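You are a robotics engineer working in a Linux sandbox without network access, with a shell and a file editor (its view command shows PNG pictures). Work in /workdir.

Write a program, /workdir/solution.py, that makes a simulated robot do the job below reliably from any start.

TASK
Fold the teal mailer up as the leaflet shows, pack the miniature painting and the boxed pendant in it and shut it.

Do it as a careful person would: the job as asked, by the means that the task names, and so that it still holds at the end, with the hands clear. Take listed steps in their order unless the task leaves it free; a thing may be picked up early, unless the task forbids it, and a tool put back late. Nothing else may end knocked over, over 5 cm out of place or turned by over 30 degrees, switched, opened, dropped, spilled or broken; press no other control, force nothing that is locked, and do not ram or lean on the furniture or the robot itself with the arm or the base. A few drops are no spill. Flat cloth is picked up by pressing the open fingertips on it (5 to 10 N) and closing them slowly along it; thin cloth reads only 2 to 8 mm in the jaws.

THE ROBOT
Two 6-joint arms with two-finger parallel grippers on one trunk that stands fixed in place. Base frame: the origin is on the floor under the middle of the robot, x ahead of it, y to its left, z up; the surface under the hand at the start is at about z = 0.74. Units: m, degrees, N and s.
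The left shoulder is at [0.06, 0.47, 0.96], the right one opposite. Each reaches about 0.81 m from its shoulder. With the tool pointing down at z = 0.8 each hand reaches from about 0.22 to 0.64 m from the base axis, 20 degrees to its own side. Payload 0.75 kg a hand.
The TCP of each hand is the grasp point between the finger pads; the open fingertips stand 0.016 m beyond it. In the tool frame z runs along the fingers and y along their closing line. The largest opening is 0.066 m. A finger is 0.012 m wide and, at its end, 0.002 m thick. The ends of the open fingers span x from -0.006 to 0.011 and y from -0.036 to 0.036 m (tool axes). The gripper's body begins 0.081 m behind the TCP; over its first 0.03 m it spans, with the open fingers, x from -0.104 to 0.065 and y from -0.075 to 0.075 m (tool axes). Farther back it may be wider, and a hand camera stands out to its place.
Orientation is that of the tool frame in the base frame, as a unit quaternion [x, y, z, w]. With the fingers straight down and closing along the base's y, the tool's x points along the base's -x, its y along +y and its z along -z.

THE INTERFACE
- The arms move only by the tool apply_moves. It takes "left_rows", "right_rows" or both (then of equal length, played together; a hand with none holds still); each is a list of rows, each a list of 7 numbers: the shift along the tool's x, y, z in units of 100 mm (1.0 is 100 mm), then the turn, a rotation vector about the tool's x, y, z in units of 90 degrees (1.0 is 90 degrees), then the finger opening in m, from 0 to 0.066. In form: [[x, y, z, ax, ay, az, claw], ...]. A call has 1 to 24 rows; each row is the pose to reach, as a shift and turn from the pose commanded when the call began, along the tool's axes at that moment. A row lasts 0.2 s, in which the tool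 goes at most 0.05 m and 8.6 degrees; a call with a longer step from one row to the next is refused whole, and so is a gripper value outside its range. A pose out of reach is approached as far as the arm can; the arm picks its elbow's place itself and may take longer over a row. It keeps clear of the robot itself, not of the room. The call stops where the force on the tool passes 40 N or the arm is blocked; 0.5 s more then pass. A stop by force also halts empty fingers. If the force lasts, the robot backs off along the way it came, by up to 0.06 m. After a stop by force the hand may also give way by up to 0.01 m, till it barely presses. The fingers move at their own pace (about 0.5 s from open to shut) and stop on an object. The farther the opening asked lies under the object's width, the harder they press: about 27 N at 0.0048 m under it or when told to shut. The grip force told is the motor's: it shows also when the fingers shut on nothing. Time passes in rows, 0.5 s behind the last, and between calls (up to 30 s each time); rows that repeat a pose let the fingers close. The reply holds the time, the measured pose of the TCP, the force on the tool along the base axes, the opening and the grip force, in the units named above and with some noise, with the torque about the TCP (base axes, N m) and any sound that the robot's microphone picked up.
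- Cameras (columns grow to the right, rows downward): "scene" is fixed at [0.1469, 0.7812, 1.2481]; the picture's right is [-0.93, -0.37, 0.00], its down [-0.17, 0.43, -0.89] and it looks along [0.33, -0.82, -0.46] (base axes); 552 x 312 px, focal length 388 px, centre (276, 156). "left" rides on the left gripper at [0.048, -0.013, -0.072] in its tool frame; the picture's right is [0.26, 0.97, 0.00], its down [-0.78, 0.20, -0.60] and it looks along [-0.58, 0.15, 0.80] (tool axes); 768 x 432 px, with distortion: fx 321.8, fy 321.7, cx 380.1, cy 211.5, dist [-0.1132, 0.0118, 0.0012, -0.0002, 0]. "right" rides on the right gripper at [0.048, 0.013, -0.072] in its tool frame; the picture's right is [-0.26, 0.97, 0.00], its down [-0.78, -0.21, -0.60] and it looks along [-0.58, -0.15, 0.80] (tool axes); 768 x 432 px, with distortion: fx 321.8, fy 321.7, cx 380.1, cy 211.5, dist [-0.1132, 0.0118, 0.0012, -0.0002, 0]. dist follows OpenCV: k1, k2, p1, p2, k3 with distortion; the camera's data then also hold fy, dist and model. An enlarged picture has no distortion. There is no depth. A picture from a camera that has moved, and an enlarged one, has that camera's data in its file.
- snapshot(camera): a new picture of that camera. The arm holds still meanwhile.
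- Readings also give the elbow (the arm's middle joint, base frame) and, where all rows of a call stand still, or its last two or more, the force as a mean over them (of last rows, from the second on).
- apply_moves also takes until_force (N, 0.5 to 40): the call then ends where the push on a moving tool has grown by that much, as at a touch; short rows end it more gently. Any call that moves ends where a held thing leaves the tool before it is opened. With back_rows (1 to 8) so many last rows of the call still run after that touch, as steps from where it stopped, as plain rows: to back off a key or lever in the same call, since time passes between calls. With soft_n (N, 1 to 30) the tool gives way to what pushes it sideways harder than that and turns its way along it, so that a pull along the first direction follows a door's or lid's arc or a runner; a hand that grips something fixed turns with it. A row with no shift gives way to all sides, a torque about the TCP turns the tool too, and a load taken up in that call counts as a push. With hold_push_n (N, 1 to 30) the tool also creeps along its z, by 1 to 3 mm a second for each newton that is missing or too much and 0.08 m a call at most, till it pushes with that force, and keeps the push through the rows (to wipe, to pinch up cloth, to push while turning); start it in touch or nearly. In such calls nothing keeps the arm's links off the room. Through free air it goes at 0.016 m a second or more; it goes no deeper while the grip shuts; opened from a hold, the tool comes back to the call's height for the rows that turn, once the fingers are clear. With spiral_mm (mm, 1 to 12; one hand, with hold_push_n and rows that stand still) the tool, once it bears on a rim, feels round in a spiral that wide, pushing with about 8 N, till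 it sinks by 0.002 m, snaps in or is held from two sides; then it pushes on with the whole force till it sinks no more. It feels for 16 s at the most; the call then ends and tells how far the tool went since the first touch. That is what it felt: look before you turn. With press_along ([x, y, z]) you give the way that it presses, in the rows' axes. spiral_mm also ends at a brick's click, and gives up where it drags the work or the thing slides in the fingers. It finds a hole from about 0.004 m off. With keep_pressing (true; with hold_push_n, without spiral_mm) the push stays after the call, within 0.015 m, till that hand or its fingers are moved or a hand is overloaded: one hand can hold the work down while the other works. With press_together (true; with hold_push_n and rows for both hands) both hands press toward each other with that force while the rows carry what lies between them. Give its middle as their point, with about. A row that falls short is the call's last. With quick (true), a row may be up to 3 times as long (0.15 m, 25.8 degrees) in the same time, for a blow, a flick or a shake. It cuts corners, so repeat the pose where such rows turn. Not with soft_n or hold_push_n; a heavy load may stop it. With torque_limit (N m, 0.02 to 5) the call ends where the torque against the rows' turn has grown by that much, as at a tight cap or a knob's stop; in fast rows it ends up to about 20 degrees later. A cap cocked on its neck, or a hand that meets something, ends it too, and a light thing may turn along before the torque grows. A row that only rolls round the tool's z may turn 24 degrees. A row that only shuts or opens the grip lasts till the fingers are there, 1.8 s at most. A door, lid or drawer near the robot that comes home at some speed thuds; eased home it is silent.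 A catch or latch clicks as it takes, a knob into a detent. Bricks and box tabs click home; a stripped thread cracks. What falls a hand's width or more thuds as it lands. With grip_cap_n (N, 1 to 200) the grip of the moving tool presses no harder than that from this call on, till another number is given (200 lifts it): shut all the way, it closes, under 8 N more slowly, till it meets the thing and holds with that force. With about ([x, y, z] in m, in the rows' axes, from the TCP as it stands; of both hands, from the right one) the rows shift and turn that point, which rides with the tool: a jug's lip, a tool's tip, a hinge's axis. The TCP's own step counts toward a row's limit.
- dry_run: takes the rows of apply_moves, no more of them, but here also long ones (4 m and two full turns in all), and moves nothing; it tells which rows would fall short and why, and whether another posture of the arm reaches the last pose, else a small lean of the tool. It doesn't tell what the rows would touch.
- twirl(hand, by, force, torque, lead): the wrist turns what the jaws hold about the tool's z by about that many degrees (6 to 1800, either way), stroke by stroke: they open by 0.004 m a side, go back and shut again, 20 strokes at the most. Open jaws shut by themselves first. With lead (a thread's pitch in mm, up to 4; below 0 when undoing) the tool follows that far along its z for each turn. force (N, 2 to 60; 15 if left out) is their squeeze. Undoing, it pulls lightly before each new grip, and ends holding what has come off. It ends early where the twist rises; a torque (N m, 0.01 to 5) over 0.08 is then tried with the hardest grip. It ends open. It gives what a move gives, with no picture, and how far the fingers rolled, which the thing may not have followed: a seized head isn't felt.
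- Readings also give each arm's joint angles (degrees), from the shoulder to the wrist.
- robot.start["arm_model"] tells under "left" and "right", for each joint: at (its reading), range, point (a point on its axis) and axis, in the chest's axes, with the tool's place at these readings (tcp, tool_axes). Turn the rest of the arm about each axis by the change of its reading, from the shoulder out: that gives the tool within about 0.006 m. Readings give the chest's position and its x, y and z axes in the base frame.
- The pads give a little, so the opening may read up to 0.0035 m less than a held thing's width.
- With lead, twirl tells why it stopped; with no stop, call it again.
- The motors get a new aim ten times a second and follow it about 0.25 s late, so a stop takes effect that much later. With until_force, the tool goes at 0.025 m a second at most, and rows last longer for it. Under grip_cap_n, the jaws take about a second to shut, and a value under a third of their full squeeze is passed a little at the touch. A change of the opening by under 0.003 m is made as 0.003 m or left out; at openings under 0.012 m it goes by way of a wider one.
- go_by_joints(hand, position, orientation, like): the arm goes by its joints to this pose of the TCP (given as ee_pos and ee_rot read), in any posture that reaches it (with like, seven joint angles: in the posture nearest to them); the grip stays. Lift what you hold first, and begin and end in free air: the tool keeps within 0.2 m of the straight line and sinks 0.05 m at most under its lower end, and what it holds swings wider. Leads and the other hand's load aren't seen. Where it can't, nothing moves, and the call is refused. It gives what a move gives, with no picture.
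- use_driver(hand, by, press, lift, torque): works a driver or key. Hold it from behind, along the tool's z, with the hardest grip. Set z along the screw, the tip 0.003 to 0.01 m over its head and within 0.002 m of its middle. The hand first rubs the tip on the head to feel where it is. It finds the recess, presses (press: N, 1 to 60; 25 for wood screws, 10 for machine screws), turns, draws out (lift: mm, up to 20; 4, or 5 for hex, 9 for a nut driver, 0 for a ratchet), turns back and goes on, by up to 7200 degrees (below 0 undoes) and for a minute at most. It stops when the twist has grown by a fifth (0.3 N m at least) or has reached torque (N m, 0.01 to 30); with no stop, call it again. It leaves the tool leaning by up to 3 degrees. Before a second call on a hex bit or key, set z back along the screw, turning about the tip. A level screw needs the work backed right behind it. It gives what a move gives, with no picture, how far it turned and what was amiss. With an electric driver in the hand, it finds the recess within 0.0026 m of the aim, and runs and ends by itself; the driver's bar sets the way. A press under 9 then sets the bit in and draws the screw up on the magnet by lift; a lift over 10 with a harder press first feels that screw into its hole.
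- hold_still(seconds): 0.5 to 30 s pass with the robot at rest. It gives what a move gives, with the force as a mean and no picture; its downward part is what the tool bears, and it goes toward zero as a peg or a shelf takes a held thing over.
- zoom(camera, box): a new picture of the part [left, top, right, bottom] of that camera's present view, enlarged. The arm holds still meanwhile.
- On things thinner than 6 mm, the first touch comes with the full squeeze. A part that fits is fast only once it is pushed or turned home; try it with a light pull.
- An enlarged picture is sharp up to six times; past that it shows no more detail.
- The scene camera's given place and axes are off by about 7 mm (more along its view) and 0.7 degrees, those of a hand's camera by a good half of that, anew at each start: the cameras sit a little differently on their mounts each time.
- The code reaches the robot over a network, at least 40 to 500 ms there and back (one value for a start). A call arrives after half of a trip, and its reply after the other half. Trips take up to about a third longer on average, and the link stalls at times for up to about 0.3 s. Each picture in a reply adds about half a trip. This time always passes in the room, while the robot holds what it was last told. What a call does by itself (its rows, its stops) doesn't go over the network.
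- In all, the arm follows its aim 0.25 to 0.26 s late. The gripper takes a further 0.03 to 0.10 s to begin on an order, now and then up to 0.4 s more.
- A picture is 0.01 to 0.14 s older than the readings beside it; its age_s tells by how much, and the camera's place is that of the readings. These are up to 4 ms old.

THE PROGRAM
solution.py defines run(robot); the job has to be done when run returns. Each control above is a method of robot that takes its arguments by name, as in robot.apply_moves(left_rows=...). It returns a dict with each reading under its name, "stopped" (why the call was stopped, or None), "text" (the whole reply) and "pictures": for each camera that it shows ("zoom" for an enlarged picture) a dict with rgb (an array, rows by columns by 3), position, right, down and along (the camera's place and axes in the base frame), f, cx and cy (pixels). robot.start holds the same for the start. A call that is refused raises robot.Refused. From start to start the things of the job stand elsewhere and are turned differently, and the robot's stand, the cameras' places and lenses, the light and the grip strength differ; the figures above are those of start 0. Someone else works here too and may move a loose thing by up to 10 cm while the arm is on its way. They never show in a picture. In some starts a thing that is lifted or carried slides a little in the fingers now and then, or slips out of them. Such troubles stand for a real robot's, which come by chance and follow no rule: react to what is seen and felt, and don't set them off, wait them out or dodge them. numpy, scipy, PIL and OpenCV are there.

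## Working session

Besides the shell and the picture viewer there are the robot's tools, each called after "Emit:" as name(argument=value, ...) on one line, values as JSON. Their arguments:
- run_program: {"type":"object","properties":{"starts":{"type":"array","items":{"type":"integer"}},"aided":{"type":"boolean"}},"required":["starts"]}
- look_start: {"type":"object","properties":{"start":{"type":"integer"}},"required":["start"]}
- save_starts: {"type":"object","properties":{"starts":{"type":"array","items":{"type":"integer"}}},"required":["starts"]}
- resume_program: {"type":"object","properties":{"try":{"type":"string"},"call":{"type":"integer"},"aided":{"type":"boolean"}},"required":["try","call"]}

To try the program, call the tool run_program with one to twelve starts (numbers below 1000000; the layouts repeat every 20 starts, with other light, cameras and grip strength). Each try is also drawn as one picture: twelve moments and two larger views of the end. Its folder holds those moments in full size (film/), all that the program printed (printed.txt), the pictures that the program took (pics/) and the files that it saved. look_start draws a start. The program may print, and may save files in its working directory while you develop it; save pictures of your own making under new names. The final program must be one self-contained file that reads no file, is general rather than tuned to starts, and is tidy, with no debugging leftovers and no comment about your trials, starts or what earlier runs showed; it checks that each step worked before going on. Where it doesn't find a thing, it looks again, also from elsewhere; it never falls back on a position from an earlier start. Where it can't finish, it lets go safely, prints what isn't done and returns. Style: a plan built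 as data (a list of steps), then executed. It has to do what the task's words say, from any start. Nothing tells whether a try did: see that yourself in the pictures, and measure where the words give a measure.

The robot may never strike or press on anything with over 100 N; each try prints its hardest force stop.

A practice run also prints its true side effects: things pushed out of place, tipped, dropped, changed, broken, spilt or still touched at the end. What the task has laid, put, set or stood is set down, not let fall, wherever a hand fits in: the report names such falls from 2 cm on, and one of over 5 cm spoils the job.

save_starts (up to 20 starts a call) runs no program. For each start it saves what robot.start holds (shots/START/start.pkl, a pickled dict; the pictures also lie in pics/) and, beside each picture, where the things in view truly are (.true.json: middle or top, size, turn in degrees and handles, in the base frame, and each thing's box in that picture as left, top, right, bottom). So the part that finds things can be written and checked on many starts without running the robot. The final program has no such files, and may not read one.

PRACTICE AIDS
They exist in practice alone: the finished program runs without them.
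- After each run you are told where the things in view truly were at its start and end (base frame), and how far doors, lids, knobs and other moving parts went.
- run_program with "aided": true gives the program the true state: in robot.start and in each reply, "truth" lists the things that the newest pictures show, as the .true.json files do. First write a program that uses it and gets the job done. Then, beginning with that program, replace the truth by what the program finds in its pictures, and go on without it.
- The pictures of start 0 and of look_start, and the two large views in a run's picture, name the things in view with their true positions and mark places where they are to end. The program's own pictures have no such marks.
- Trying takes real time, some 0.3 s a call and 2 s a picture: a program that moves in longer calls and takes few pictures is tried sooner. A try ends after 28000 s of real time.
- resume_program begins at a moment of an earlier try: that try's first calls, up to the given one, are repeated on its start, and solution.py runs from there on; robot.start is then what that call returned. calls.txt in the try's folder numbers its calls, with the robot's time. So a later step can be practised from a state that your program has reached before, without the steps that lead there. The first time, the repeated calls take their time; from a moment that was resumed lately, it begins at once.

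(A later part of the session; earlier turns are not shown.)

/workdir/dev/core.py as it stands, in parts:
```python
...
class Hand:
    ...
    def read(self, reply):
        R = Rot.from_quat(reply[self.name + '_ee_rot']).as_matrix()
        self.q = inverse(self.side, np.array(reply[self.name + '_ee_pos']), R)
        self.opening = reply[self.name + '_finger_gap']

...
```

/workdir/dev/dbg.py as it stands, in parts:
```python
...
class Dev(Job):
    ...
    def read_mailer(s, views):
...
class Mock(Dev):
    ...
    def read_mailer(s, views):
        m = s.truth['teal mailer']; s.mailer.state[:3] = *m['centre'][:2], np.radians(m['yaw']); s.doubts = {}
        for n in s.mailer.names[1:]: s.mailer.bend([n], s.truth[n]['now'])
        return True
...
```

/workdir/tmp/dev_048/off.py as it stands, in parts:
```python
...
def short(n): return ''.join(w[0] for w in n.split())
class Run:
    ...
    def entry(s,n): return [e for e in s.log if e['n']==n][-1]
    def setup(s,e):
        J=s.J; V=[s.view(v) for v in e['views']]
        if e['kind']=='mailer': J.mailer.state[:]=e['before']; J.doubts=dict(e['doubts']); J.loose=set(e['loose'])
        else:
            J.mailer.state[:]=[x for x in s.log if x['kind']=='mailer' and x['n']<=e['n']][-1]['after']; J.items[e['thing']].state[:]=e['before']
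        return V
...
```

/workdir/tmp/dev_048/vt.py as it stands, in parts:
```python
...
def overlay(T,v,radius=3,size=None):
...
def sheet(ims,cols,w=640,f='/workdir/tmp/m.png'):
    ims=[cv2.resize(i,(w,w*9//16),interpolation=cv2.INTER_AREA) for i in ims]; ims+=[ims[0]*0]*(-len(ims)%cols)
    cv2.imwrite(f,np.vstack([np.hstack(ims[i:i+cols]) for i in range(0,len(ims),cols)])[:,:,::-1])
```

```bash
cd /workdir; for s in 2 5; do echo "=== $s"; grep -v "  mv\|ITEM\|LOOK True" runs/050_start$s/log.txt | cut -c1-200 | awk '!/LOOK False/ || c++<2' | grep -v "x0 \|ACT" | head -50; done
```

```text
=== 2
  22    35 CAL True ['171/180', '165/174', '150/160', '162/166', '235/254', '196/205', '134/146', '184/191', '320/333', '260/264', '259/268'] [array([ 0.6, -0.2,  0.3, -2.1,  0.1, -2.8]), array([ 0. ,
  24    47 PLACES -1 0.16 {'flat': array([340. ,  40. , -67.1]), 'home': array([355.,   0., -90.])}
  24    47 STEP 1 find the things True x1 [333 111 -152] 
  47    71 STEP 2 move the miniature painting out of the way True x1 [333 111 -152] 
  69    98 STEP 3 move the boxed pendant out of the way True x1 [333 111 -152] 
 120   195 NOTE ['stopped in row 18 (right hand): the force on the tool passed its limit at 40 N (the readings are from after the stop); the commanded pose is now the measured one']
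 120   195 TROUBLE lay the mailer straight: stopped in row 18 (right hand): the force on the tool passed its limit at 40 N (the readings are from after the stop); the commanded pose is now the measure
 143   238 STEP 4 lay the mailer straight True x5 [344 45 -68] 
 169   287 STEP 5 crease the front wall True x1 [345 43 -68] fw=11
 196   336 STEP 6 fold the front wall up True x1 [346 42 -68] fw=85 lfe=-8 rfe=-8
 247   436 STEP 7 crease the back wall True x2 [346 43 -67] bw=8 fw=84 lfe=-8 rfe=-8
 266   475 STEP 8 lift the back wall True x1 [346 43 -67] bw=28 fw=84 lfe=-8 rfe=-8
 295   523 NOTE ["left hand out of reach, approached as far as the arm can: row 1 (row 1: the arm would meet the robot's body; short by 0.007 m and 0.0 degrees)"]
 295   523 TROUBLE fold the back wall up: a pose was out of reach
 296   524 NOTE ["left hand out of reach, approached as far as the arm can: row 1 (row 1: the arm would meet the robot's body; short by 0.006 m and 1.0 degrees)"]
 297   524 NOTE ["left hand out of reach, approached as far as the arm can: row 1 (row 1: the arm would meet the robot's body; short by 0.006 m and 1.0 degrees)"]
 328   585 NOTE ["left hand out of reach, approached as far as the arm can: row 1 (row 1: the arm would meet the robot's body; short by 0.007 m and 0.0 degrees)"]
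 328   585 TROUBLE fold the back wall up: a pose was out of reach
 329   586 NOTE ["left hand out of reach, approached as far as the arm can: row 1 (row 1: the arm would meet the robot's body; short by 0.006 m and 1.0 degrees)"]
 330   586 NOTE ["left hand out of reach, approached as far as the arm can: row 1 (row 1: the arm would meet the robot's body; short by 0.006 m and 1.0 degrees)"]
 340   612 STEP 9 fold the back wall up True x2 [347 6 -68] bw=75 fw=84 lfe=-8 rfe=-8
 354   640 STEP 10 draw the mailer to the middle True x1 [357 1 -89] bw=75 fw=84 lfe=-8 rfe=-8
 374   675 STEP 11 fold the right back ear in True x1 [358 0 -89] bw=67 fw=84 lfe=-8 rbe=90 rfe=-8
 384   701 STEP 12 fold the right front ear in True x1 [358 0 -89] bw=67 fw=76 lfe=-8 rbe=90 rfe=93
 410   748 STEP 13 fold the left back ear in True x1 [358 0 -89] bw=66 fw=76 lbe=95 lfe=-8 rbe=90 rfe=93
 420   774 STEP 14 fold the left front ear in True x1 [358 0 -89] bw=66 fw=76 lbe=95 lfe=95 rbe=90 rfe=93
 432   795 NOTE ['left hand out of reach, approached as far as the arm can: row 4 (row 4: the arm would meet the other arm; short by 0.014 m and 0.0 degrees)']
 432   795 TROUBLE move the boxed pendant out of the way: a pose was out of reach
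 472   861 STEP 17 set the front wall upright True x1 [365 -5 -90] bw=66 fw=85 lbe=95 lfe=94 rbe=89 rfe=93
 492   910 STEP 18 set the back wall upright False x2 [365 -4 -90] bw=78 fw=85 lbe=95 lfe=94 rbe=89 rfe=93
 508   937 STEP 19 crease the left side True x1 [365 -4 -90] bw=78 fw=85 lbe=95 lfe=94 liw=17 rbe=89 rfe=93
 522   956 NOTE ['stopped in row 3 (left hand): the held thing left the tool; the commanded pose is now the measured one']
 540   989 LOOK False ['0/265', '1/264', '15/239'] [365.4  -7.7 -89.7] low=90 lwt=89 liw=89 off [ 79.4 -55.7  30.3] fw 85/79 lfe 94/87 lbe 96/86!! low 90/51!! lwt 89/41 liw 89/62 rbe 92/89
 552  1006 NOTE ["right hand out of reach, approached as far as the arm can: row 3 (row 3: the arm would meet the robot's body; short by 0.005 m and 1.0 degrees)"]
 552  1006 TROUBLE roll the left side in: a pose was out of reach
 565  1022 NOTE ["right hand out of reach, approached as far as the arm can: row 3 (row 3: the arm would meet the robot's body; short by 0.006 m and 1.0 degrees)"]
 565  1022 TROUBLE roll the left side in: a pose was out of reach
 578  1036 NOTE ["right hand out of reach, approached as far as the arm can: row 3 (row 3: the arm would meet the robot's body; short by 0.004 m and 1.0 degrees)"]
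 578  1036 TROUBLE roll the left side in: a pose was out of reach
 591  1052 NOTE ["right hand out of reach, approached as far as the arm can: row 3 (row 3: the arm would meet the robot's body; short by 0.005 m and 1.0 degrees)"]
 591  1052 TROUBLE roll the left side in: a pose was out of reach
 604  1067 NOTE ["right hand out of reach, approached as far as the arm can: row 3 (row 3: the arm would meet the robot's body; short by 0.004 m and 0.0 degrees)"]
 604  1067 TROUBLE roll the left side in: a pose was out of reach
 610  1074 STEP 20 roll the left side in False x6 [281 36 -116] bw=68 fw=79 lbe=86 lfe=87 liw=62 low=50 lwt=40 rbe=89 rfe=92
=== 5
  22    36 CAL True ['213/223', '199/205', '168/170', '185/192', '255/262', '213/222', '130/139', '196/201', '299/311', '295/309', '324/340'] [array([ 0.8,  0.1, -0.3, -3. , -0.9, -2.9]), array([-1.1,
  24    49 PLACES 1 0.16 {'flat': array([ 350. ,    0. , -107.2]), 'home': array([355.,   0., -90.])}
  24    49 STEP 1 find the things True x1 [317 -62 -113] 
  48    77 STEP 2 move the miniature painting out of the way True x1 [317 -62 -113] 
  68   101 STEP 3 move the boxed pendant out of the way True x1 [317 -62 -113] 
 134   234 STEP 4 lay the mailer straight True x5 [352 2 -108] 
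 160   286 STEP 5 crease the front wall True x1 [352 3 -108] fw=10
 187   336 STEP 6 fold the front wall up True x1 [353 3 -108] fw=85 lfe=-9 rfe=-9
 220   401 STEP 7 crease the back wall True x1 [353 2 -109] bw=5 fw=85 lfe=-9 l=-2 rfe=-9
 239   440 STEP 8 lift the back wall True x1 [353 2 -109] bw=28 fw=85 lfe=-9 rfe=-9
 268   491 NOTE ["right hand out of reach, approached as far as the arm can: row 2 (row 2: the arm would meet the robot's body; short by 0.006 m and 0.0 degrees)"]
 268   491 TROUBLE fold the back wall up: a pose was out of reach
 269   492 NOTE ["right hand out of reach, approached as far as the arm can: row 1 (row 1: the arm would meet the robot's body; short by 0.006 m and 1.0 degrees)"]
 270   493 NOTE ["right hand out of reach, approached as far as the arm can: row 1 (row 1: the arm would meet the robot's body; short by 0.005 m and 1.0 degrees)"]
 280   519 STEP 9 fold the back wall up True x1 [353 17 -109] bw=73 fw=85 lfe=-9 rfe=-9
 284   528 LOOK False ['140/236'] [ 357.2   16.7 -108.8]  off [ 4.2 -0.3  0.2] lfe -0/-9 rfe 0/-9!!
 285   528 LOOK False ['102/177'] [ 357.2   16.7 -108.8]  off [ 4.2 -0.3  0.2] lfe -0/-9 rfe 0/-9!!
 286   528 TROUBLE draw the mailer to the middle: the mailer cannot be made out
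 302   557 TROUBLE draw the mailer to the middle: the mailer cannot be made out
 326   603 STEP 10 draw the mailer to the middle True x3 [355 3 -93] bw=73 fw=85 lfe=-9 rfe=-9
 346   642 STEP 11 fold the right back ear in True x1 [356 2 -93] bw=65 fw=85 lfe=-9 rbe=93 rfe=-9
 356   670 STEP 12 fold the right front ear in True x1 [356 2 -93] bw=65 fw=77 lfe=-9 rbe=93 rfe=94
 382   719 STEP 13 fold the left back ear in True x1 [357 3 -93] bw=61 fw=77 lbe=91 lfe=-9 rbe=93 rfe=94
 392   746 STEP 14 fold the left front ear in True x1 [357 3 -93] bw=61 fw=76 lbe=91 lfe=93 rbe=93 rfe=94
 409   775 STEP 17 set the front wall upright True x1 [357 3 -93] bw=61 fw=85 lbe=91 lfe=93 rbe=93 rfe=94
 429   824 STEP 18 set the back wall upright False x2 [357 3 -93] bw=76 fw=85 lbe=91 lfe=93 rbe=93 rfe=94
 445   852 STEP 19 crease the left side True x1 [357 4 -93] bw=76 fw=85 lbe=91 lfe=93 liw=16 rbe=93 rfe=94
 470   893 NOTE ['stopped in row 2 (left hand): the force on the tool passed its limit at 40 N (the readings are from after the stop); the commanded pose is now the measured one']
 470   893 TROUBLE roll the left side in: stopped in row 2 (left hand): the force on the tool passed its limit at 40 N (the readings are from after the stop); the commanded pose is now the measured on
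 486   915 TROUBLE roll the left side in: the mailer cannot be made out
 497   926 TROUBLE roll the left side in: the mailer cannot be made out
 508   937 TROUBLE roll the left side in: the mailer cannot be made out
 519   949 TROUBLE roll the left side in: the mailer cannot be made out
 530   960 TROUBLE roll the left side in: the mailer cannot be made out
 541   970 TROUBLE roll the left side in: the mailer cannot be made out
 541   970 STEP 20 roll the left side in False x1 [292 72 -119 TILT 66] bw=66 fw=78 lbe=85 lfe=88 liw=66 low=48 lwt=30 rbe=92 rfe=93
```

```bash
cd /workdir; awk '$1>=284 && $1<=297' runs/050_start2/log.txt | cut -c1-150; echo ...; awk '$1>=508 && $1<=540' runs/050_start2/log.txt | cut -c1-170; echo; echo start5;  awk '$1>=445 && $1<=475' runs/050_start5/log.txt | cut -c1-170
```

```text
 284   510   mv  l [147. 187.  59.] e[-0.1 -1.4 -0.2] g64 [347 43 -67] 
 285   512   mv  l [ 97. 187.  39.] e[ 1.5 -1.1  0.1] g64 [347 43 -67] 
 286   513   mv  l [ 97. 164.  78.] e[-1.2  0.6 -0.2] g65 f[-0. -1.  0.] [347 43 -67] bw=37
 287   514   mv  l [ 97. 139. 103.] e[-0.6  1.8 -0.3] g65 f[-0. -1.  0.] [347 43 -67] bw=49 l=4
 288   515   mv  l [ 97. 108. 120.] e[-0.2  2.  -0.5] g65 f[-0. -1.  0.] [347 43 -67] bw=62 l=6
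 289   516   mv  l [ 97.  74. 130.] e[ 0.2  2.  -0.5] g65 f[-0. -1.  0.] [347 43 -67] 
 290   518   mv  l [ 97.  40. 131.] e[-0.   3.1 -0.2] g65 f[-0. -1.  0.] [346 43 -67] 
 291   519   mv  l [ 97.   9. 125.] e[ 0.   3.2 -0.9] g65 f[-0. -1.  0.] [346 43 -67] 
 292   520   mv  l [ 97. -19. 111.] e[-0.7  3.9 -0.6] g65 f[-0. -1.  0.] [346 43 -67] 
 293   521   mv  l [ 97. -44.  90.] e[-1.1  4.  -1. ] g65 f[-0. -1.  0.] [346 43 -67] 
 294   522   mv  l [ 97. -53.  79.] e[-1.2  6.1  1.3] g65 f[-0. -1.  0.] [346 43 -67] llw=8 l=10 rbe=-2
 295   523 NOTE ["left hand out of reach, approached as far as the arm can: row 1 (row 1: the arm would meet the robot's body; short by 0.007 m and 0.
 295   523   mv  l [ 96. -47.  80.] e[0. 0. 0.] g65 [346 43 -67] 
 295   523 TROUBLE fold the back wall up: a pose was out of reach
 296   524 NOTE ["left hand out of reach, approached as far as the arm can: row 1 (row 1: the arm would meet the robot's body; short by 0.006 m and 1.
 296   524   mv  l [ 96. -80.  80.] e[0. 0. 0.] g65 [346 43 -67] 
 297   524 NOTE ["left hand out of reach, approached as far as the arm can: row 1 (row 1: the arm would meet the robot's body; short by 0.006 m and 1.
 297   524   mv  l [ 96. -80.  79.] e[0. 0. 0.] g65 [346 43 -67] 
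...
 508   937 LOOK True ['263/286', '198/223'] [365.4  -7.7 -89.7] lwt=9 liw=9 off [ 0.4 -3.7  0.3]
 508   937 STEP 19 crease the left side True x1 [365 -4 -90] bw=78 fw=85 lbe=95 lfe=94 liw=17 rbe=89 rfe=93
 508   937 ACT roll the left side in
 509   941   mv  l [240.  -4.  60.] e[-0.9  0.4  1.1] g0 [365 -4 -90] 
 510   942   mv  l [230.  -4.  16.] e[-0.4 -0.2 -0. ] g0 [365 -4 -90] 
 511   943   mv  l [224.  -4.   6.] e[-0.4 -0.6  0.5] g0 [365 -4 -90] 
 512   944   mv  l [207.  -4.   6.] e[ 4.9  1.  -2.1] g0 f[-1. -0.  0.] [365 -4 -90] 
 513   945   mv  l [203.  -4.  19.] e[ 2.4  2.  -0.6] g0 f[-2. -0.  1.] [366 -4 -90] liw=26 lwt=5
 514   946   mv  l [195.  -4.  38.] e[-0.3  1.8  1. ] g0 f[-2. -0.  1.] [366 -4 -90] liw=31 low=7 lwt=8
 515   948   mv  l [174.  -4.  70.] e[-1.3 -0.6 -0.4] g0 f[-2. -0.  1.] [366 -4 -90] liw=35 low=21 lwt=11
 516   949   mv  l [142.  -4.  90.] e[-1.1 -0.8 -0.9] g0 f[-2. -0.  1.] [366 -4 -90] liw=37 low=42
 517   950   mv  l [115.  -4.  90.] e[-1.  -0.7  0. ] g0 f[-2. -0.  1.] [366 -4 -90] liw=29 low=66 lwt=7
 518   951   mv  l [94. -4. 81.] e[-1.4 -1.5  0.2] g0 f[-2. -0.  1.] [366 -4 -90] liw=24 low=85 lwt=5
 519   952   mv  l [82. -4. 79.] e[-1.6 -1.4  0.6] g12 f[-4. -0. -3.] [366 -4 -90] lfe=97 liw=33 low=91 lwt=11
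 520   953   mv  l [80. -4. 75.] e[-3.4 -1.6  1.1] g19 f[-5.  0. -6.] [366 -4 -90] lfe=103 liw=41 lwt=17
 521   954   mv  l [75. -4. 72.] e[-1.  -2.1 -3. ] g24 f[-3. -0. -8.] [366 -4 -90] lfe=95 liw=44 low=88 lwt=44
 522   956 NOTE ['stopped in row 3 (left hand): the held thing left the tool; the commanded pose is now the measured one']
 523   957   mv  l [71. -4. 66.] e[ 1.6 -1.9 -5.3] g20 f[-0. -0. -9.] [366 -4 -90] lbe=97 liw=40 low=90 lwt=72
 524   958   mv  l [68. -4. 61.] e[ 2.3 -1.1 -3.1] g24 f[ 2. -0. -8.] [366 -4 -90] liw=44 lwt=74
 525   959   mv  l [65. -4. 55.] e[ 3.4  0.4 -0.8] g27 f[ 3.  0. -5.] [366 -4 -90] liw=53
 526   961   mv  l [58. -4. 42.] e[4.7 2.5 0.2] g34 f[ 2.  0. -3.] [366 -4 -90] lbe=95 liw=67 lwt=71
 527   964   mv  r [190. -15. 130.] e[-0.2 -0.4 -1.1] g0 [366 -4 -90] lbe=91 low=89
 529   971   mv  r [192. -46. 170.] e[ 0.8 -0.3  0. ] g66 [366 -4 -90] lbe=89 lfe=92
 530   973   mv  l [55. -4. 27.] e[3.5 2.3 1. ] g34 f[ 2. -0. -1.] [366 -4 -90] liw=76
 531   974   mv  l [56. -4. 17.] e[2.8 2.9 2.8] g34 f[ 1. -0. -0.] [366 -5 -90] liw=82
 532   975   mv  l [90. -4. 11.] e[-0.2  3.1  5.6] g8 [367 -2 -90] liw=111
 533   977   mv  l [90. -1. 11.] e[-0.2  0.8  1.8] g9 f[  0.   0. -10.] [367 -2 -90] liw=114 lwt=66
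 534   979   mv  l [90. -0. 12.] e[ 2.5 -0.  -4.8] g40 [367 15 -92] liw=92 low=88 lwt=56
 535   980   mv  l [ 88. -25.  85.] e[ 1.5 -0.7 -0.6] g39 [342 13 -91 TILT 9] fw=81 liw=94 lwt=54
 537   989   mv  l [208. -45. 170.] e[0.8 0.5 0.4] g66 [286 48 -120] bw=74 lbe=86 lfe=87 liw=62 low=51 lwt=41
 540   989 LOOK False ['0/265', '1/264', '15/239'] [365.4  -7.7 -89.7] low=90 lwt=89 liw=89 off [ 79.4 -55.7  30.3] fw 85/79 lfe 94/87 lbe 96/86!! low 90/51!! lwt 89/41 l

start5
 445   852 LOOK True ['255/267', '244/271'] [360.8   2.2 -93. ] lwt=8 liw=9 off [ 3.8 -1.8 -0. ] rbe 96/93
 445   852 STEP 19 crease the left side True x1 [357 4 -93] bw=76 fw=85 lbe=91 lfe=93 liw=16 rbe=93 rfe=94
 445   852 ACT roll the left side in
 446   856   mv  l [240.  -4.  60.] e[-0.7 -1.5  0.8] g0 [357 4 -93] 
 447   858   mv  l [230.  -4.  16.] e[-1.3  1.3  1.4] g0 [357 4 -93] 
 448   858   mv  l [224.  -4.   6.] e[-0.6  0.3  0.5] g0 [357 4 -93] 
 449   860   mv  l [207.  -4.   6.] e[ 2.5 -0.5 -1.6] g0 f[-1. -0.  0.] [357 4 -93] 
 450   861   mv  l [203.  -4.  19.] e[ 0.8 -0.2 -0.9] g0 f[-2. -0.  1.] [357 4 -93] liw=25 lwt=5
 451   862   mv  l [195.  -4.  38.] e[-0.4 -0.3 -0.4] g0 f[-2. -0.  1.] [357 4 -93] liw=28 low=7 lwt=7
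 452   864   mv  l [174.  -4.  70.] e[-1.6 -1.1 -1.1] g0 f[-2. -0.  1.] [357 4 -93] liw=33 low=21 lwt=11
 453   865   mv  l [142.  -4.  90.] e[ 0.3 -0.8 -1. ] g0 f[-2. -0.  1.] [357 4 -93] liw=38 low=36 lwt=14
 454   866   mv  l [115.  -4.  90.] e[-1.2 -2.  -0.7] g0 f[-2. -0.  1.] [357 4 -93] liw=28 low=64 lwt=7
 455   868   mv  l [94. -4. 81.] e[-1.2 -2.3 -1. ] g0 f[-2. -0.  1.] [357 4 -93] liw=23 low=84 lwt=5
 456   869   mv  l [82. -4. 79.] e[-2.7 -2.6 -0.7] g12 f[-4. -0. -3.] [357 4 -93] liw=31 low=91 lwt=11
 457   871   mv  l [80. -4. 75.] e[-5.2 -2.8 -1.1] g19 f[-5.  0. -6.] [357 4 -93] lbe=93 lfe=100 liw=38 lwt=22
 458   872   mv  l [75. -4. 72.] e[-2.4 -3.  -3.6] g25 f[-3.  0. -8.] [357 4 -93] lfe=94 low=89 lwt=49
 459   873   mv  l [71. -4. 66.] e[ 0.3 -2.9 -4.5] g22 f[-0. -0. -9.] [357 4 -93] lbe=100 lwt=70
 460   874   mv  l [68. -4. 61.] e[-0.6 -2.2 -1. ] g22 f[ 2. -0. -8.] [357 4 -93] lbe=104 lfe=102 liw=53 low=91 lwt=63
 461   875   mv  l [65. -4. 55.] e[ 3.4  0.1 -4.5] g26 f[ 3.  0. -5.] [357 4 -93] lbe=89 lfe=93 liw=72 low=88 lwt=68
 462   877   mv  l [58. -4. 42.] e[ 5.4  1.5 -3.8] g35 f[ 2. -0. -3.] [357 4 -93] liw=82 lwt=65
 463   880   mv  r [190. -15. 130.] e[-2.4 -1.  -1.9] g0 [357 6 -93] liw=79
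 465   887   mv  r [204. -30. 170.] e[-0.4 -1.6 -3. ] g64 [357 6 -93] 
 466   888   mv  l [55. -4. 27.] e[ 5.6  2.  -1.9] g35 f[ 2.  0. -1.] [358 10 -94] liw=85
 467   889   mv  l [56. -4. 17.] e[ 5.6  2.6 -1.4] g35 f[ 1. -0. -0.] [358 10 -94] liw=91
 468   891   mv  l [90. -4. 11.] e[0.3 0.3 2.9] g8 [356 10 -94] lfe=90 liw=120 low=90 lwt=60
 469   892   mv  l [90. -4.  8.] e[0.4 0.7 3.9] g8 f[  0.   0. -10.] [356 10 -93] 
 470   893 NOTE ['stopped in row 2 (left hand): the force on the tool passed its limit at 40 N (the readings are from after the stop); the commanded pose is now the measu
 470   893   mv  l [92. -4.  6.] e[0. 0. 0.] g15 [356 14 -93] lwt=54
 470   893 TROUBLE roll the left side in: stopped in row 2 (left hand): the force on the tool passed its limit at 40 N (the readings are from after the stop); the command
 471   895   mv  l [92. -4.  6.] e[ 1.7  0.3 -0.1] g13 [357 15 -94] 
 472   896   mv  l [92. -4.  6.] e[ 2.   0.3 -0. ] g45 [357 24 -94] liw=102 low=88 lwt=48
 473   899   mv  l [ 92. -31. 100.] e[-0.  -2.   3.6] g45 [325 31 -95 TILT 7] fw=81 liw=96 lwt=44
 475   906   mv  l [195. -51. 170.] e[-1.6 -1.2  3.7] g65 [288 86 -123 TILT 61] bw=64 fw=78 lbe=85 lfe=88 liw=66 low=48 lwt=30
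```

```bash
cd /workdir; for s in 1 11 14; do echo "=== $s"; grep "STEP \(9\|14\|18\|22\) " runs/050_start$s/log.txt | cut -c1-130; awk '/ACT roll/{c=1} /STEP/{c=0} c' runs/050_start$s/log.txt | grep "click\| g[89] \|g1[01] \|g\(39\|4[01]\) \|LOOK\|-16" | cut -c1-165; done
```

```text
=== 1
 213   392 STEP 9 fold the back wall up True x1 [359 3 -89] bw=81 fw=85 lfe=-9 l=4 rfe=-9
 295   569 STEP 14 fold the left front ear in True x1 [356 -4 -91] bw=70 fw=77 lbe=96 lfe=95 l=4 rbe=92 rfe=94
 322   621 STEP 18 set the back wall upright True x1 [356 -4 -91] bw=81 fw=85 lbe=96 lfe=95 l=4 rbe=92 rfe=94
 424   794 STEP 22 set the back wall upright True x0 [359 -9 -89] bw=88 fw=91 lbe=89 lfe=90 liw=88 low=90 lwt=91 l=2 rbe=92 rfe=94
 389   737   mv  l [90. -4. 11.] e[0.8 1.6 2.1] g8 [356 -1 -90] liw=109 lwt=71
 390   739 NOTE ['heard: click']
 390   739   mv  l [91. -2.  8.] e[ 1.  -0.1 -0.4] g9 f[  0.   0. -10.] [356 0 -90] bw=87 fw=88 liw=92 lwt=89
 391   740   mv  l [92. -3.  8.] e[ 3.8  3.  -0.5] g40 [360 -9 -90] liw=88 lwt=91
 392   742   mv  l [ 88. -25.  85.] e[ 1.8 -0.2 -1. ] g40 [359 -9 -89] 
 397   751 LOOK True ['247/254', '171/200', '210/236'] [362.3  -9.  -89.6] low=90 lwt=71 liw=74 off [ 3.3 -0.  -0.6] lfe 95/89 lbe 100/89!! lwt 71/91 liw 74/88 rfe 9
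 401   760   mv  l [83. -4. 64.] e[ 1.6  2.2 -0.6] g0 f[  0.   0. -16.] [359 -9 -89] 
 406   767 LOOK True ['248/256', '163/190', '192/215'] [361.3  -6.6 -89.2]  off [ 3.3  0.4 -0.2] lfe 95/89 lbe 100/89!! lwt 70/91 liw 74/88 rfe 99/94
 463   860   mv  r [90. -4. 11.] e[-1.5  2.6  3.8] g8 [365 -11 -90] riw=110 rwt=70
 464   861 NOTE ['heard: click']
 464   861   mv  r [89. -1.  9.] e[-0.6  1.9 -0.9] g9 f[  0.   0. -10.] [365 -11 -90] fw=88 riw=98 rwt=83
 465   863   mv  r [88.  0.  8.] e[ 2.4  2.2 -1.6] g40 [368 0 -91] riw=95 rwt=84
 466   865   mv  r [ 88. -25.  85.] e[ 1.9 -0.  -5.3] g40 [365 -2 -91] 
 471   873 LOOK True ['208/211', '260/269', '223/232'] [368.8  -0.9 -91. ] row=92 rwt=74 riw=75 off [ 3.8  1.1 -0. ] rfe 94/89 rbe 94/89 rwt 74/84 riw 75/95
 475   882   mv  r [83. -4. 64.] e[ 1.3  1.2 -1.7] g0 f[  0.   0. -16.] [365 -2 -91 TILT 1] riw=88 rwt=91
 480   889 LOOK True ['212/215', '262/272', '215/223'] [367.5  -4.7 -91.4]  off [ 3.5  0.3 -0.4] rfe 94/89 rbe 94/89 row 93/90 rwt 69/92 riw 73/88
=== 11
 239   552 STEP 9 fold the back wall up True x1 [358 3 -87] bw=82 fw=84
 311   741 STEP 14 fold the left front ear in True x1 [360 2 -87] bw=70 fw=76 lbe=97 lfe=95 rbe=92 rfe=94
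 399   942 STEP 18 set the back wall upright True x1 [370 -4 -89] bw=82 fw=84 lbe=97 lfe=95 rbe=92 rfe=94
 483  1127 STEP 22 set the back wall upright True x0 [372 -7 -87] bw=89 fw=88 lbe=89 lfe=89 liw=88 low=90 lwt=91 rbe=92 rfe=93
 466  1091   mv  l [90. -4. 11.] e[-0.3  0.2  4. ] g8 [371 -1 -88] liw=110 lwt=71
 467  1093 NOTE ['heard: click']
 467  1093   mv  l [90. -4.  9.] e[ 1.  -0.2 -0.4] g9 f[  0.   0. -10.] [371 -1 -88] bw=88 fw=88 liw=94 lwt=87
 468  1095   mv  l [91. -4.  9.] e[ 3.4  2.4 -1.7] g40 [374 -10 -88] 
 469  1097   mv  l [ 88. -25.  85.] e[ 4.  -0.5 -3.5] g40 [373 -9 -88] 
 474  1106 LOOK True ['156/158', '295/305', '280/291'] [376.6 -11.  -88. ] low=90 lwt=73 liw=74 off [ 3.6 -2.   0. ] lfe 96/89 lbe 99/89!! lwt 73/86 liw 74/93
 478  1120   mv  l [83. -4. 64.] e[-0.   2.7 -0.5] g0 f[  0.   0. -16.] [373 -9 -88] liw=88 lwt=91
 483  1127 LOOK True ['159/160', '283/296', '257/269'] [375.2  -9.1 -87.4]  off [ 3.2 -2.1 -0.4] lfe 96/89 lbe 99/89!! lwt 69/91 liw 68/88
=== 14
 252   533 STEP 9 fold the back wall up True x1 [359 3 -87] bw=82 fw=84 lfe=-7 rfe=-7
 334   736 STEP 14 fold the left front ear in True x1 [350 2 -89] bw=69 fw=76 lbe=94 lfe=94 rbe=93 rfe=94
 354   781 STEP 18 set the back wall upright True x1 [350 1 -89] bw=82 fw=85 lbe=94 lfe=94 rbe=93 rfe=94
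 486  1046 STEP 22 set the back wall upright True x0 [349 5 -86] bw=88 fw=88 lbe=89 lfe=89 liw=88 low=90 lwt=91 rbe=93 rfe=93
 441   962 LOOK True ['292/303', '199/202'] [355.   -0.6 -89.2]  off [ 6.  -2.6 -0.2] lfe 87/94 rfe 97/93
 446   968 LOOK True ['261/268', '156/185'] [355.4  -0.8 -89.2]  off [ 5.4 -2.8 -0.2] lfe 87/94 rfe 96/93 rbe 96/93
 469  1013   mv  l [90. -4. 11.] e[-0.2  0.5  4.5] g8 [351 7 -88] liw=110 lwt=71
 470  1014 NOTE ['heard: click']
 470  1014   mv  l [90. -3. 10.] e[ 0.2 -0.   2. ] g9 f[  0.   0. -10.] [351 7 -88] bw=88 fw=88 liw=97 lwt=83
 471  1016   mv  l [90. -4. 11.] e[ 5.2  0.3 -4.9] g40 [351 3 -87] 
 472  1018   mv  l [ 88. -25.  85.] e[ 3.5 -1.9 -3.8] g40 [350 3 -87] 
 477  1027 LOOK True ['163/166', '186/191', '280/299'] [356.6  -0.3 -86.9] low=89 lwt=73 liw=74 off [ 6.6 -3.3  0.1] lbe 94/89 lwt 73/83 liw 74/96
 481  1039   mv  l [83. -4. 64.] e[ 1.9  2.1 -1.2] g0 f[  0.   0. -16.] [350 3 -87] liw=88 lwt=91
 486  1046 LOOK True ['163/166', '175/181', '263/280'] [355.8   1.9 -86.6]  off [ 6.8 -3.1 -0.5] lbe 94/89 lwt 69/91 liw 69/88
 535  1141   mv  r [90. -4. 11.] e[1.3 5.8 6.9] g8 [356 1 -87] riw=109 rwt=71
 536  1143 NOTE ['heard: click']
 536  1143   mv  r [91.  2. 12.] e[-0.4  0.   4.6] g9 f[  0.   0. -10.] [356 2 -87] riw=100 rwt=81
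 537  1144   mv  r [91.  2. 17.] e[ 3.2  0.8 -4. ] g40 [356 0 -86] 
 538  1146   mv  r [ 88. -25.  85.] e[ 2.5  1.1 -1.2] g40 [357 0 -86] 
 543  1155 LOOK True ['131/136', '229/234', '244/255'] [363.2  -3.3 -86.4] row=91 rwt=74 riw=74 off [ 6.2 -3.3 -0.4] rfe 93/89 rbe 95/89 rwt 74/81 riw 74/99
 547  1167   mv  r [83. -4. 64.] e[ 0.7  2.8 -1.5] g0 f[  0.   0. -16.] [357 0 -86] riw=88 rwt=91
 552  1174 LOOK True ['140/147', '242/268', '240/254'] [362.4  -4.5 -86.9]  off [ 6.4 -3.5  0.1] rfe 93/89 rbe 95/89 rwt 71/91 riw 73/88
```

```bash
cd /workdir; for s in 1 11 14; do echo "=== $s"; awk '/ACT crease the left side/{c++} c==1' runs/050_start$s/log.txt | cut -c1-150 | head -12; done; echo; awk '/ACT crease the left side/{c++} c==3' runs/050_start14/log.txt | cut -c1-190 | head -18; echo;  awk '/ACT crease the right side/{c++} c==2' runs/050_start11/log.txt | cut -c1-190 | head -18
```

```text
=== 1
 322   621 ACT crease the left side
 324   628   mv  l [215. -20. 100.] e[-1.   1.9  0.7] g66 [356 -4 -91] 
 325   629   mv  l [218. -26.  40.] e[ 1.  -0.8  2.2] g66 [356 -3 -91] 
 326   630   mv  l [218. -26.   6.] e[ 0.6 -0.6  0.2] g66 [356 -3 -91] 
 327   632   mv  l [218. -26.  -1.] e[ 1.  -0.8  3.3] g66 f[ 0.  0. -3.] [356 -3 -91] 
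 328   633 NOTE ['stopped in row 5 (left hand): the force on the tool passed its limit at 40 N (the readings are from after the stop); the commanded p
 328   633   mv  l [219. -27.   2.] e[0. 0. 0.] g66 [356 -3 -91] 
 328   633 TROUBLE crease the left side: stopped in row 5 (left hand): the force on the tool passed its limit at 40 N (the readings are from after the
 329   634   mv  l [186. -26.   6.] e[0. 0. 0.] g66 [356 -3 -91] 
 330   635   mv  l [186. -26.   6.] e[-0.  -0.1 -0. ] g66 [356 -3 -91] 
 331   637   mv  l [194. -33. 100.] e[ 0.2 -0.2  0.5] g66 [356 -3 -91] 
 333   644   mv  l [203. -42. 170.] e[ 2.2 -0.9 -0.5] g66 [356 -3 -91] 
=== 11
 399   942 ACT crease the left side
 401   951   mv  l [215. -20. 100.] e[-2.5  1.1  1.6] g66 [370 -4 -89] 
 402   953   mv  l [218. -26.  40.] e[ 1.3  0.4 -0. ] g66 [370 -4 -89] 
 403   954   mv  l [218. -26.   6.] e[ 1.7 -0.7 -0.5] g66 [370 -4 -89] 
 404   956   mv  l [218. -26.  -1.] e[ 1.8 -1.4  3. ] g66 f[ 0.  0. -3.] [370 -4 -89] 
 405   959 NOTE ['stopped in row 8 (left hand): the force on the tool passed its limit at 40 N (the readings are from after the stop); the commanded p
 405   959   mv  l [220. -28.   2.] e[0. 0. 0.] g66 [370 -4 -89] 
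 405   959 TROUBLE crease the left side: stopped in row 8 (left hand): the force on the tool passed its limit at 40 N (the readings are from after the
 406   960   mv  l [187. -27.   5.] e[0. 0. 0.] g66 [370 -4 -89] 
 407   962   mv  l [187. -27.   5.] e[-0.  -0.   0.1] g66 [370 -4 -89] 
 408   965   mv  l [194. -33. 100.] e[-0.2 -0.1  0.4] g66 [370 -4 -89] 
 410   973   mv  l [208. -50. 170.] e[ 0.7 -0.2 -1.5] g66 [370 -4 -89] 
=== 14
 354   781 ACT crease the left side
 356   789   mv  l [215. -20. 100.] e[-0.9  3.9  0.6] g66 [350 1 -89] 
 357   791   mv  l [218. -26.  40.] e[ 1.3 -0.9  0.8] g66 [350 1 -89] 
 358   792   mv  l [218. -26.   6.] e[ 1.3 -2.4 -1.9] g66 [350 1 -89] 
 359   794   mv  l [218. -26.  -1.] e[ 1.9 -3.7  2.4] g66 f[ 0.  0. -3.] [350 1 -89] 
 360   796   mv  l [211. -26.  -1.] e[ 1.7 -1.2  2.3] g66 f[-9. -0. -4.] [350 1 -89] 
 361   798   mv  l [210. -26.  10.] e[-0.6 -0.9 -1.8] g66 f[-9. -0.  0.] [350 1 -89] low=3
 362   799   mv  l [208. -26.  20.] e[-0.7 -1.  -0. ] g66 f[-9. -0.  0.] [350 1 -89] liw=10 lwt=10
 363   801   mv  l [204. -26.  30.] e[-0.2 -1.1 -0.8] g66 f[-8. -0.  0.] [350 1 -89] liw=15 lwt=14
 364   802   mv  l [198. -26.  39.] e[-4.8 -0.5  1.8] g66 f[-7. -0.  0.] [350 1 -89] liw=32
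 365   804   mv  l [191. -26.  47.] e[-4.2 -0.4  1.3] g66 f[-5. -0.  0.] [350 1 -89] liw=39 low=2
 366   806   mv  l [235. -26.  60.] e[ 1.   1.  -0.8] g66 [350 1 -89] liw=16

 386   846 ACT crease the left side
 388   855   mv  l [215. -20. 100.] e[-3.8  1.3  2.1] g66 [350 1 -89] 
 389   856   mv  l [218. -26.  40.] e[1.9 0.7 0.7] g66 [350 1 -89] 
 390   857   mv  l [218. -26.   6.] e[ 0.6 -1.4 -0.6] g66 [350 1 -89] 
 391   859   mv  l [218. -26.  -1.] e[ 2.  -2.4  2.5] g66 f[ 0.  0. -3.] [349 1 -89] 
 392   861   mv  l [211. -26.  -1.] e[ 2.3 -0.9  2.7] g66 f[-9. -0. -4.] [349 1 -89] 
 393   863   mv  l [210. -26.  10.] e[-9.5 -2.5  2.2] g66 f[-9. -0.  0.] [349 1 -89] liw=24 lwt=4
 394   864   mv  l [208. -26.  20.] e[-11.9  -2.5   2.2] g66 f[-9. -0.  0.] [349 1 -89] liw=28 low=2 lwt=7
 395   866   mv  l [204. -26.  30.] e[-11.3  -4.3   2. ] g66 f[-8. -0.  0.] [349 1 -89] low=8
 396   867   mv  l [198. -26.  39.] e[-9.8 -4.4  1.2] g66 f[-7. -0.  0.] [349 1 -89] low=12
 397   869   mv  l [191. -26.  47.] e[-7.3 -4.3  0.3] g66 f[-5. -0.  0.] [349 1 -89] liw=30 low=14
 398   872   mv  l [235. -26.  60.] e[ 0.2 -0.9 -0.7] g66 [349 1 -89] liw=16
 400   879   mv  l [202. -34. 170.] e[ 0.7  0.6 -1.3] g66 [349 1 -89] 
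 402   879 LOOK True ['261/266', '159/183'] [355.5  -1.3 -89.5] lwt=0 liw=0 off [ 6.5 -2.3 -0.5] lfe 86/94 rbe 97/93

 509  1183 ACT crease the right side
 511  1192   mv  r [215. -20. 100.] e[-0.9  0.4  0.2] g63 [372 -7 -87] 
 512  1194   mv  r [218. -26.  40.] e[0.5 0.2 2.5] g63 [372 -7 -87] 
 513  1195   mv  r [218. -26.   6.] e[-0.5  0.3 -0. ] g63 [372 -7 -87] 
 514  1197   mv  r [218. -26.  -1.] e[ 0.6 -1.2  1.8] g64 f[ 0.  0. -3.] [372 -7 -87] 
 515  1200   mv  r [211. -26.  -1.] e[ 6.9 -0.9  1.5] g66 f[-9. -0. -4.] [372 -8 -87] 
 516  1201   mv  r [210. -26.  10.] e[-8.7 -1.8  1.5] g64 f[-9. -0.  0.] [372 -8 -87] riw=27 rwt=2
 517  1203   mv  r [208. -26.  20.] e[-13.1  -1.7   1.5] g64 f[-9. -0.  0.] [372 -8 -87] riw=34 rwt=8
 518  1205   mv  r [204. -26.  30.] e[-12.8  -3.3   1.2] g64 f[-8. -0.  0.] [372 -8 -87] row=6
 519  1206   mv  r [198. -26.  39.] e[-10.9  -4.3  -0. ] g64 f[-7. -0.  0.] [372 -8 -87] row=10
 520  1208   mv  r [191. -26.  47.] e[-7.  -4.8 -1.1] g64 f[-5. -0.  0.] [372 -8 -87] row=13
 521  1211   mv  r [235. -26.  60.] e[ 0.2 -0.8 -2.3] g63 [372 -8 -87] riw=19
 523  1218   mv  r [188. -64. 170.] e[ 1.6 -0.2 -3. ] g63 [372 -8 -87] 
 525  1218 LOOK True ['262/270', '192/228'] [375.1  -9.4 -87.4] rwt=1 riw=1 off [ 3.1 -1.4 -0.4]
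```

```bash
cd /workdir; cat tmp/t11.py; cat dev/vt.py; awk '/ACT crease the left side/{c++} c>=1' runs/050_start14/log.txt | grep "LOOK\|STEP" | head -6 | cut -c1-170
```

```text
exec(open('/workdir/dev/off.py').read())
ims=[]
for a in sys.argv[1:]:
    name,n=a.split(':'); R=Run(name); e=R.entry(int(n)); V=R.setup(e); M=R.J.mailer; R.J.read_mailer(V)
    print(a,{short(k):round(M[k]) for k in M.names[1:] if abs(M[k])>2})
    for v in V:
        o=overlay(M,v)
        if v.side:
            u=v.pixels(M.centre+[0,0,.05]).astype(int); x=np.clip(u[0]-240,0,768-480); y=np.clip(u[1]-135,0,432-270); o=o[y:y+270,x:x+480]
        ims.append(o)
sheet(ims,3,480)
import sys,pickle,time,cv2,glob,types
exec(open('/workdir/dev/core.py').read()); exec(open('/workdir/dev/see.py').read())
np.set_printoptions(suppress=True,precision=2,linewidth=200)
def H(side,q): return types.SimpleNamespace(side=side,q=q) if side else None
def overlay(T,v,radius=3,size=None):
    im=np.array(v.picture['rgb']).copy(); im[v.machine]=im[v.machine]//2+np.uint8([0,0,50])
    part,off,Js,Jc,noise=T.match(v,radius)
    # recover points from the jacobian
    fr=T.frames(); P=T.placed(T.rims,fr); rays=unit(P-v.place); far=np.linalg.norm(P-v.place,axis=1); met,_=T.cast(v.place,rays,fr)
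    pull=-Jc[:,:3]; mom=-Jc[:,3:]; d=np.cross(pull,mom)/(pull**2).sum(1)[:,None]
    for u in v.pixels(P[met>far-.001]): cv2.circle(im,tuple(np.clip(u,-99,9999).round().astype(int)),0,(255,255,255),-1)
    for u,o,n in zip(v.pixels(v.place+d),off,noise): cv2.circle(im,tuple(np.clip(u,-99,9999).round().astype(int)),1,(255,255,0) if abs(o)<1+1.5*n else (255,0,0),-1)
    return cv2.resize(im,size,interpolation=cv2.INTER_AREA) if size else im
def sheet(ims,cols,w=640,f='/workdir/tmp/m.png'):
    ims=[cv2.resize(i,(w,w*9//16),interpolation=cv2.INTER_AREA) for i in ims]; ims+=[ims[0]*0]*(-len(ims)%cols)
    cv2.imwrite(f,np.vstack([np.hstack(ims[i:i+cols]) for i in range(0,len(ims),cols)])[:,:,::-1])
 370   814 LOOK True ['262/267', '154/182'] [355.6  -1.4 -89.7] lwt=1 liw=0 off [ 5.6 -2.4 -0.7] lfe 87/94 rfe 96/94 rbe 97/93
 386   846 LOOK True ['261/268', '149/179'] [355.4  -1.5 -89.6] lwt=0 liw=0 off [ 5.4 -2.5 -0.6] lfe 86/94 rbe 97/93
 402   879 LOOK True ['261/266', '159/183'] [355.5  -1.3 -89.5] lwt=0 liw=0 off [ 6.5 -2.3 -0.5] lfe 86/94 rbe 97/93
 418   911 LOOK True ['260/266', '152/181'] [355.   -1.4 -89.3] lwt=1 liw=0 off [ 6.  -2.4 -0.3] lfe 87/94 rbe 97/93
 436   951 LOOK True ['207/214', '198/203', '210/267'] [355.3  -0.9 -89.3] lwt=8 liw=8 off [ 6.3 -2.9 -0.3] lfe 88/94 lwt 8/1 liw 8/16
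 436   951 STEP 19 crease the left side True x5 [349 2 -89] bw=82 fw=85 lbe=94 lfe=94 liw=16 rbe=93 rfe=93
```

```bash
cd /workdir; cat > tmp/t13.py <<'E'
exec(open('/workdir/dev/off.py').read())
ims=[]
for a in sys.argv[1:]:
    name,n=a.split(':'); R=Run(name); e=R.entry(int(n)); V=R.setup(e); M=R.J.mailer; R.J.read_mailer(V)
    print(a,{short(k):round(M[k]) for k in M.names[1:] if abs(M[k])>2})
    for v in V: ims.append(overlay(M,v))
sheet(ims,2,640)
E
python3 tmp/t13.py 050_start14:386 050_start11:525
```

```text
050_start14:386 {'fw': 86, 'bw': 82, 'lfe': 86, 'lbe': 95, 'rfe': 96, 'rbe': 97}
050_start11:525 {'fw': 88, 'bw': 89, 'lfe': 89, 'lbe': 89, 'low': 90, 'lwt': 92, 'liw': 87, 'rfe': 94, 'rbe': 94}
```

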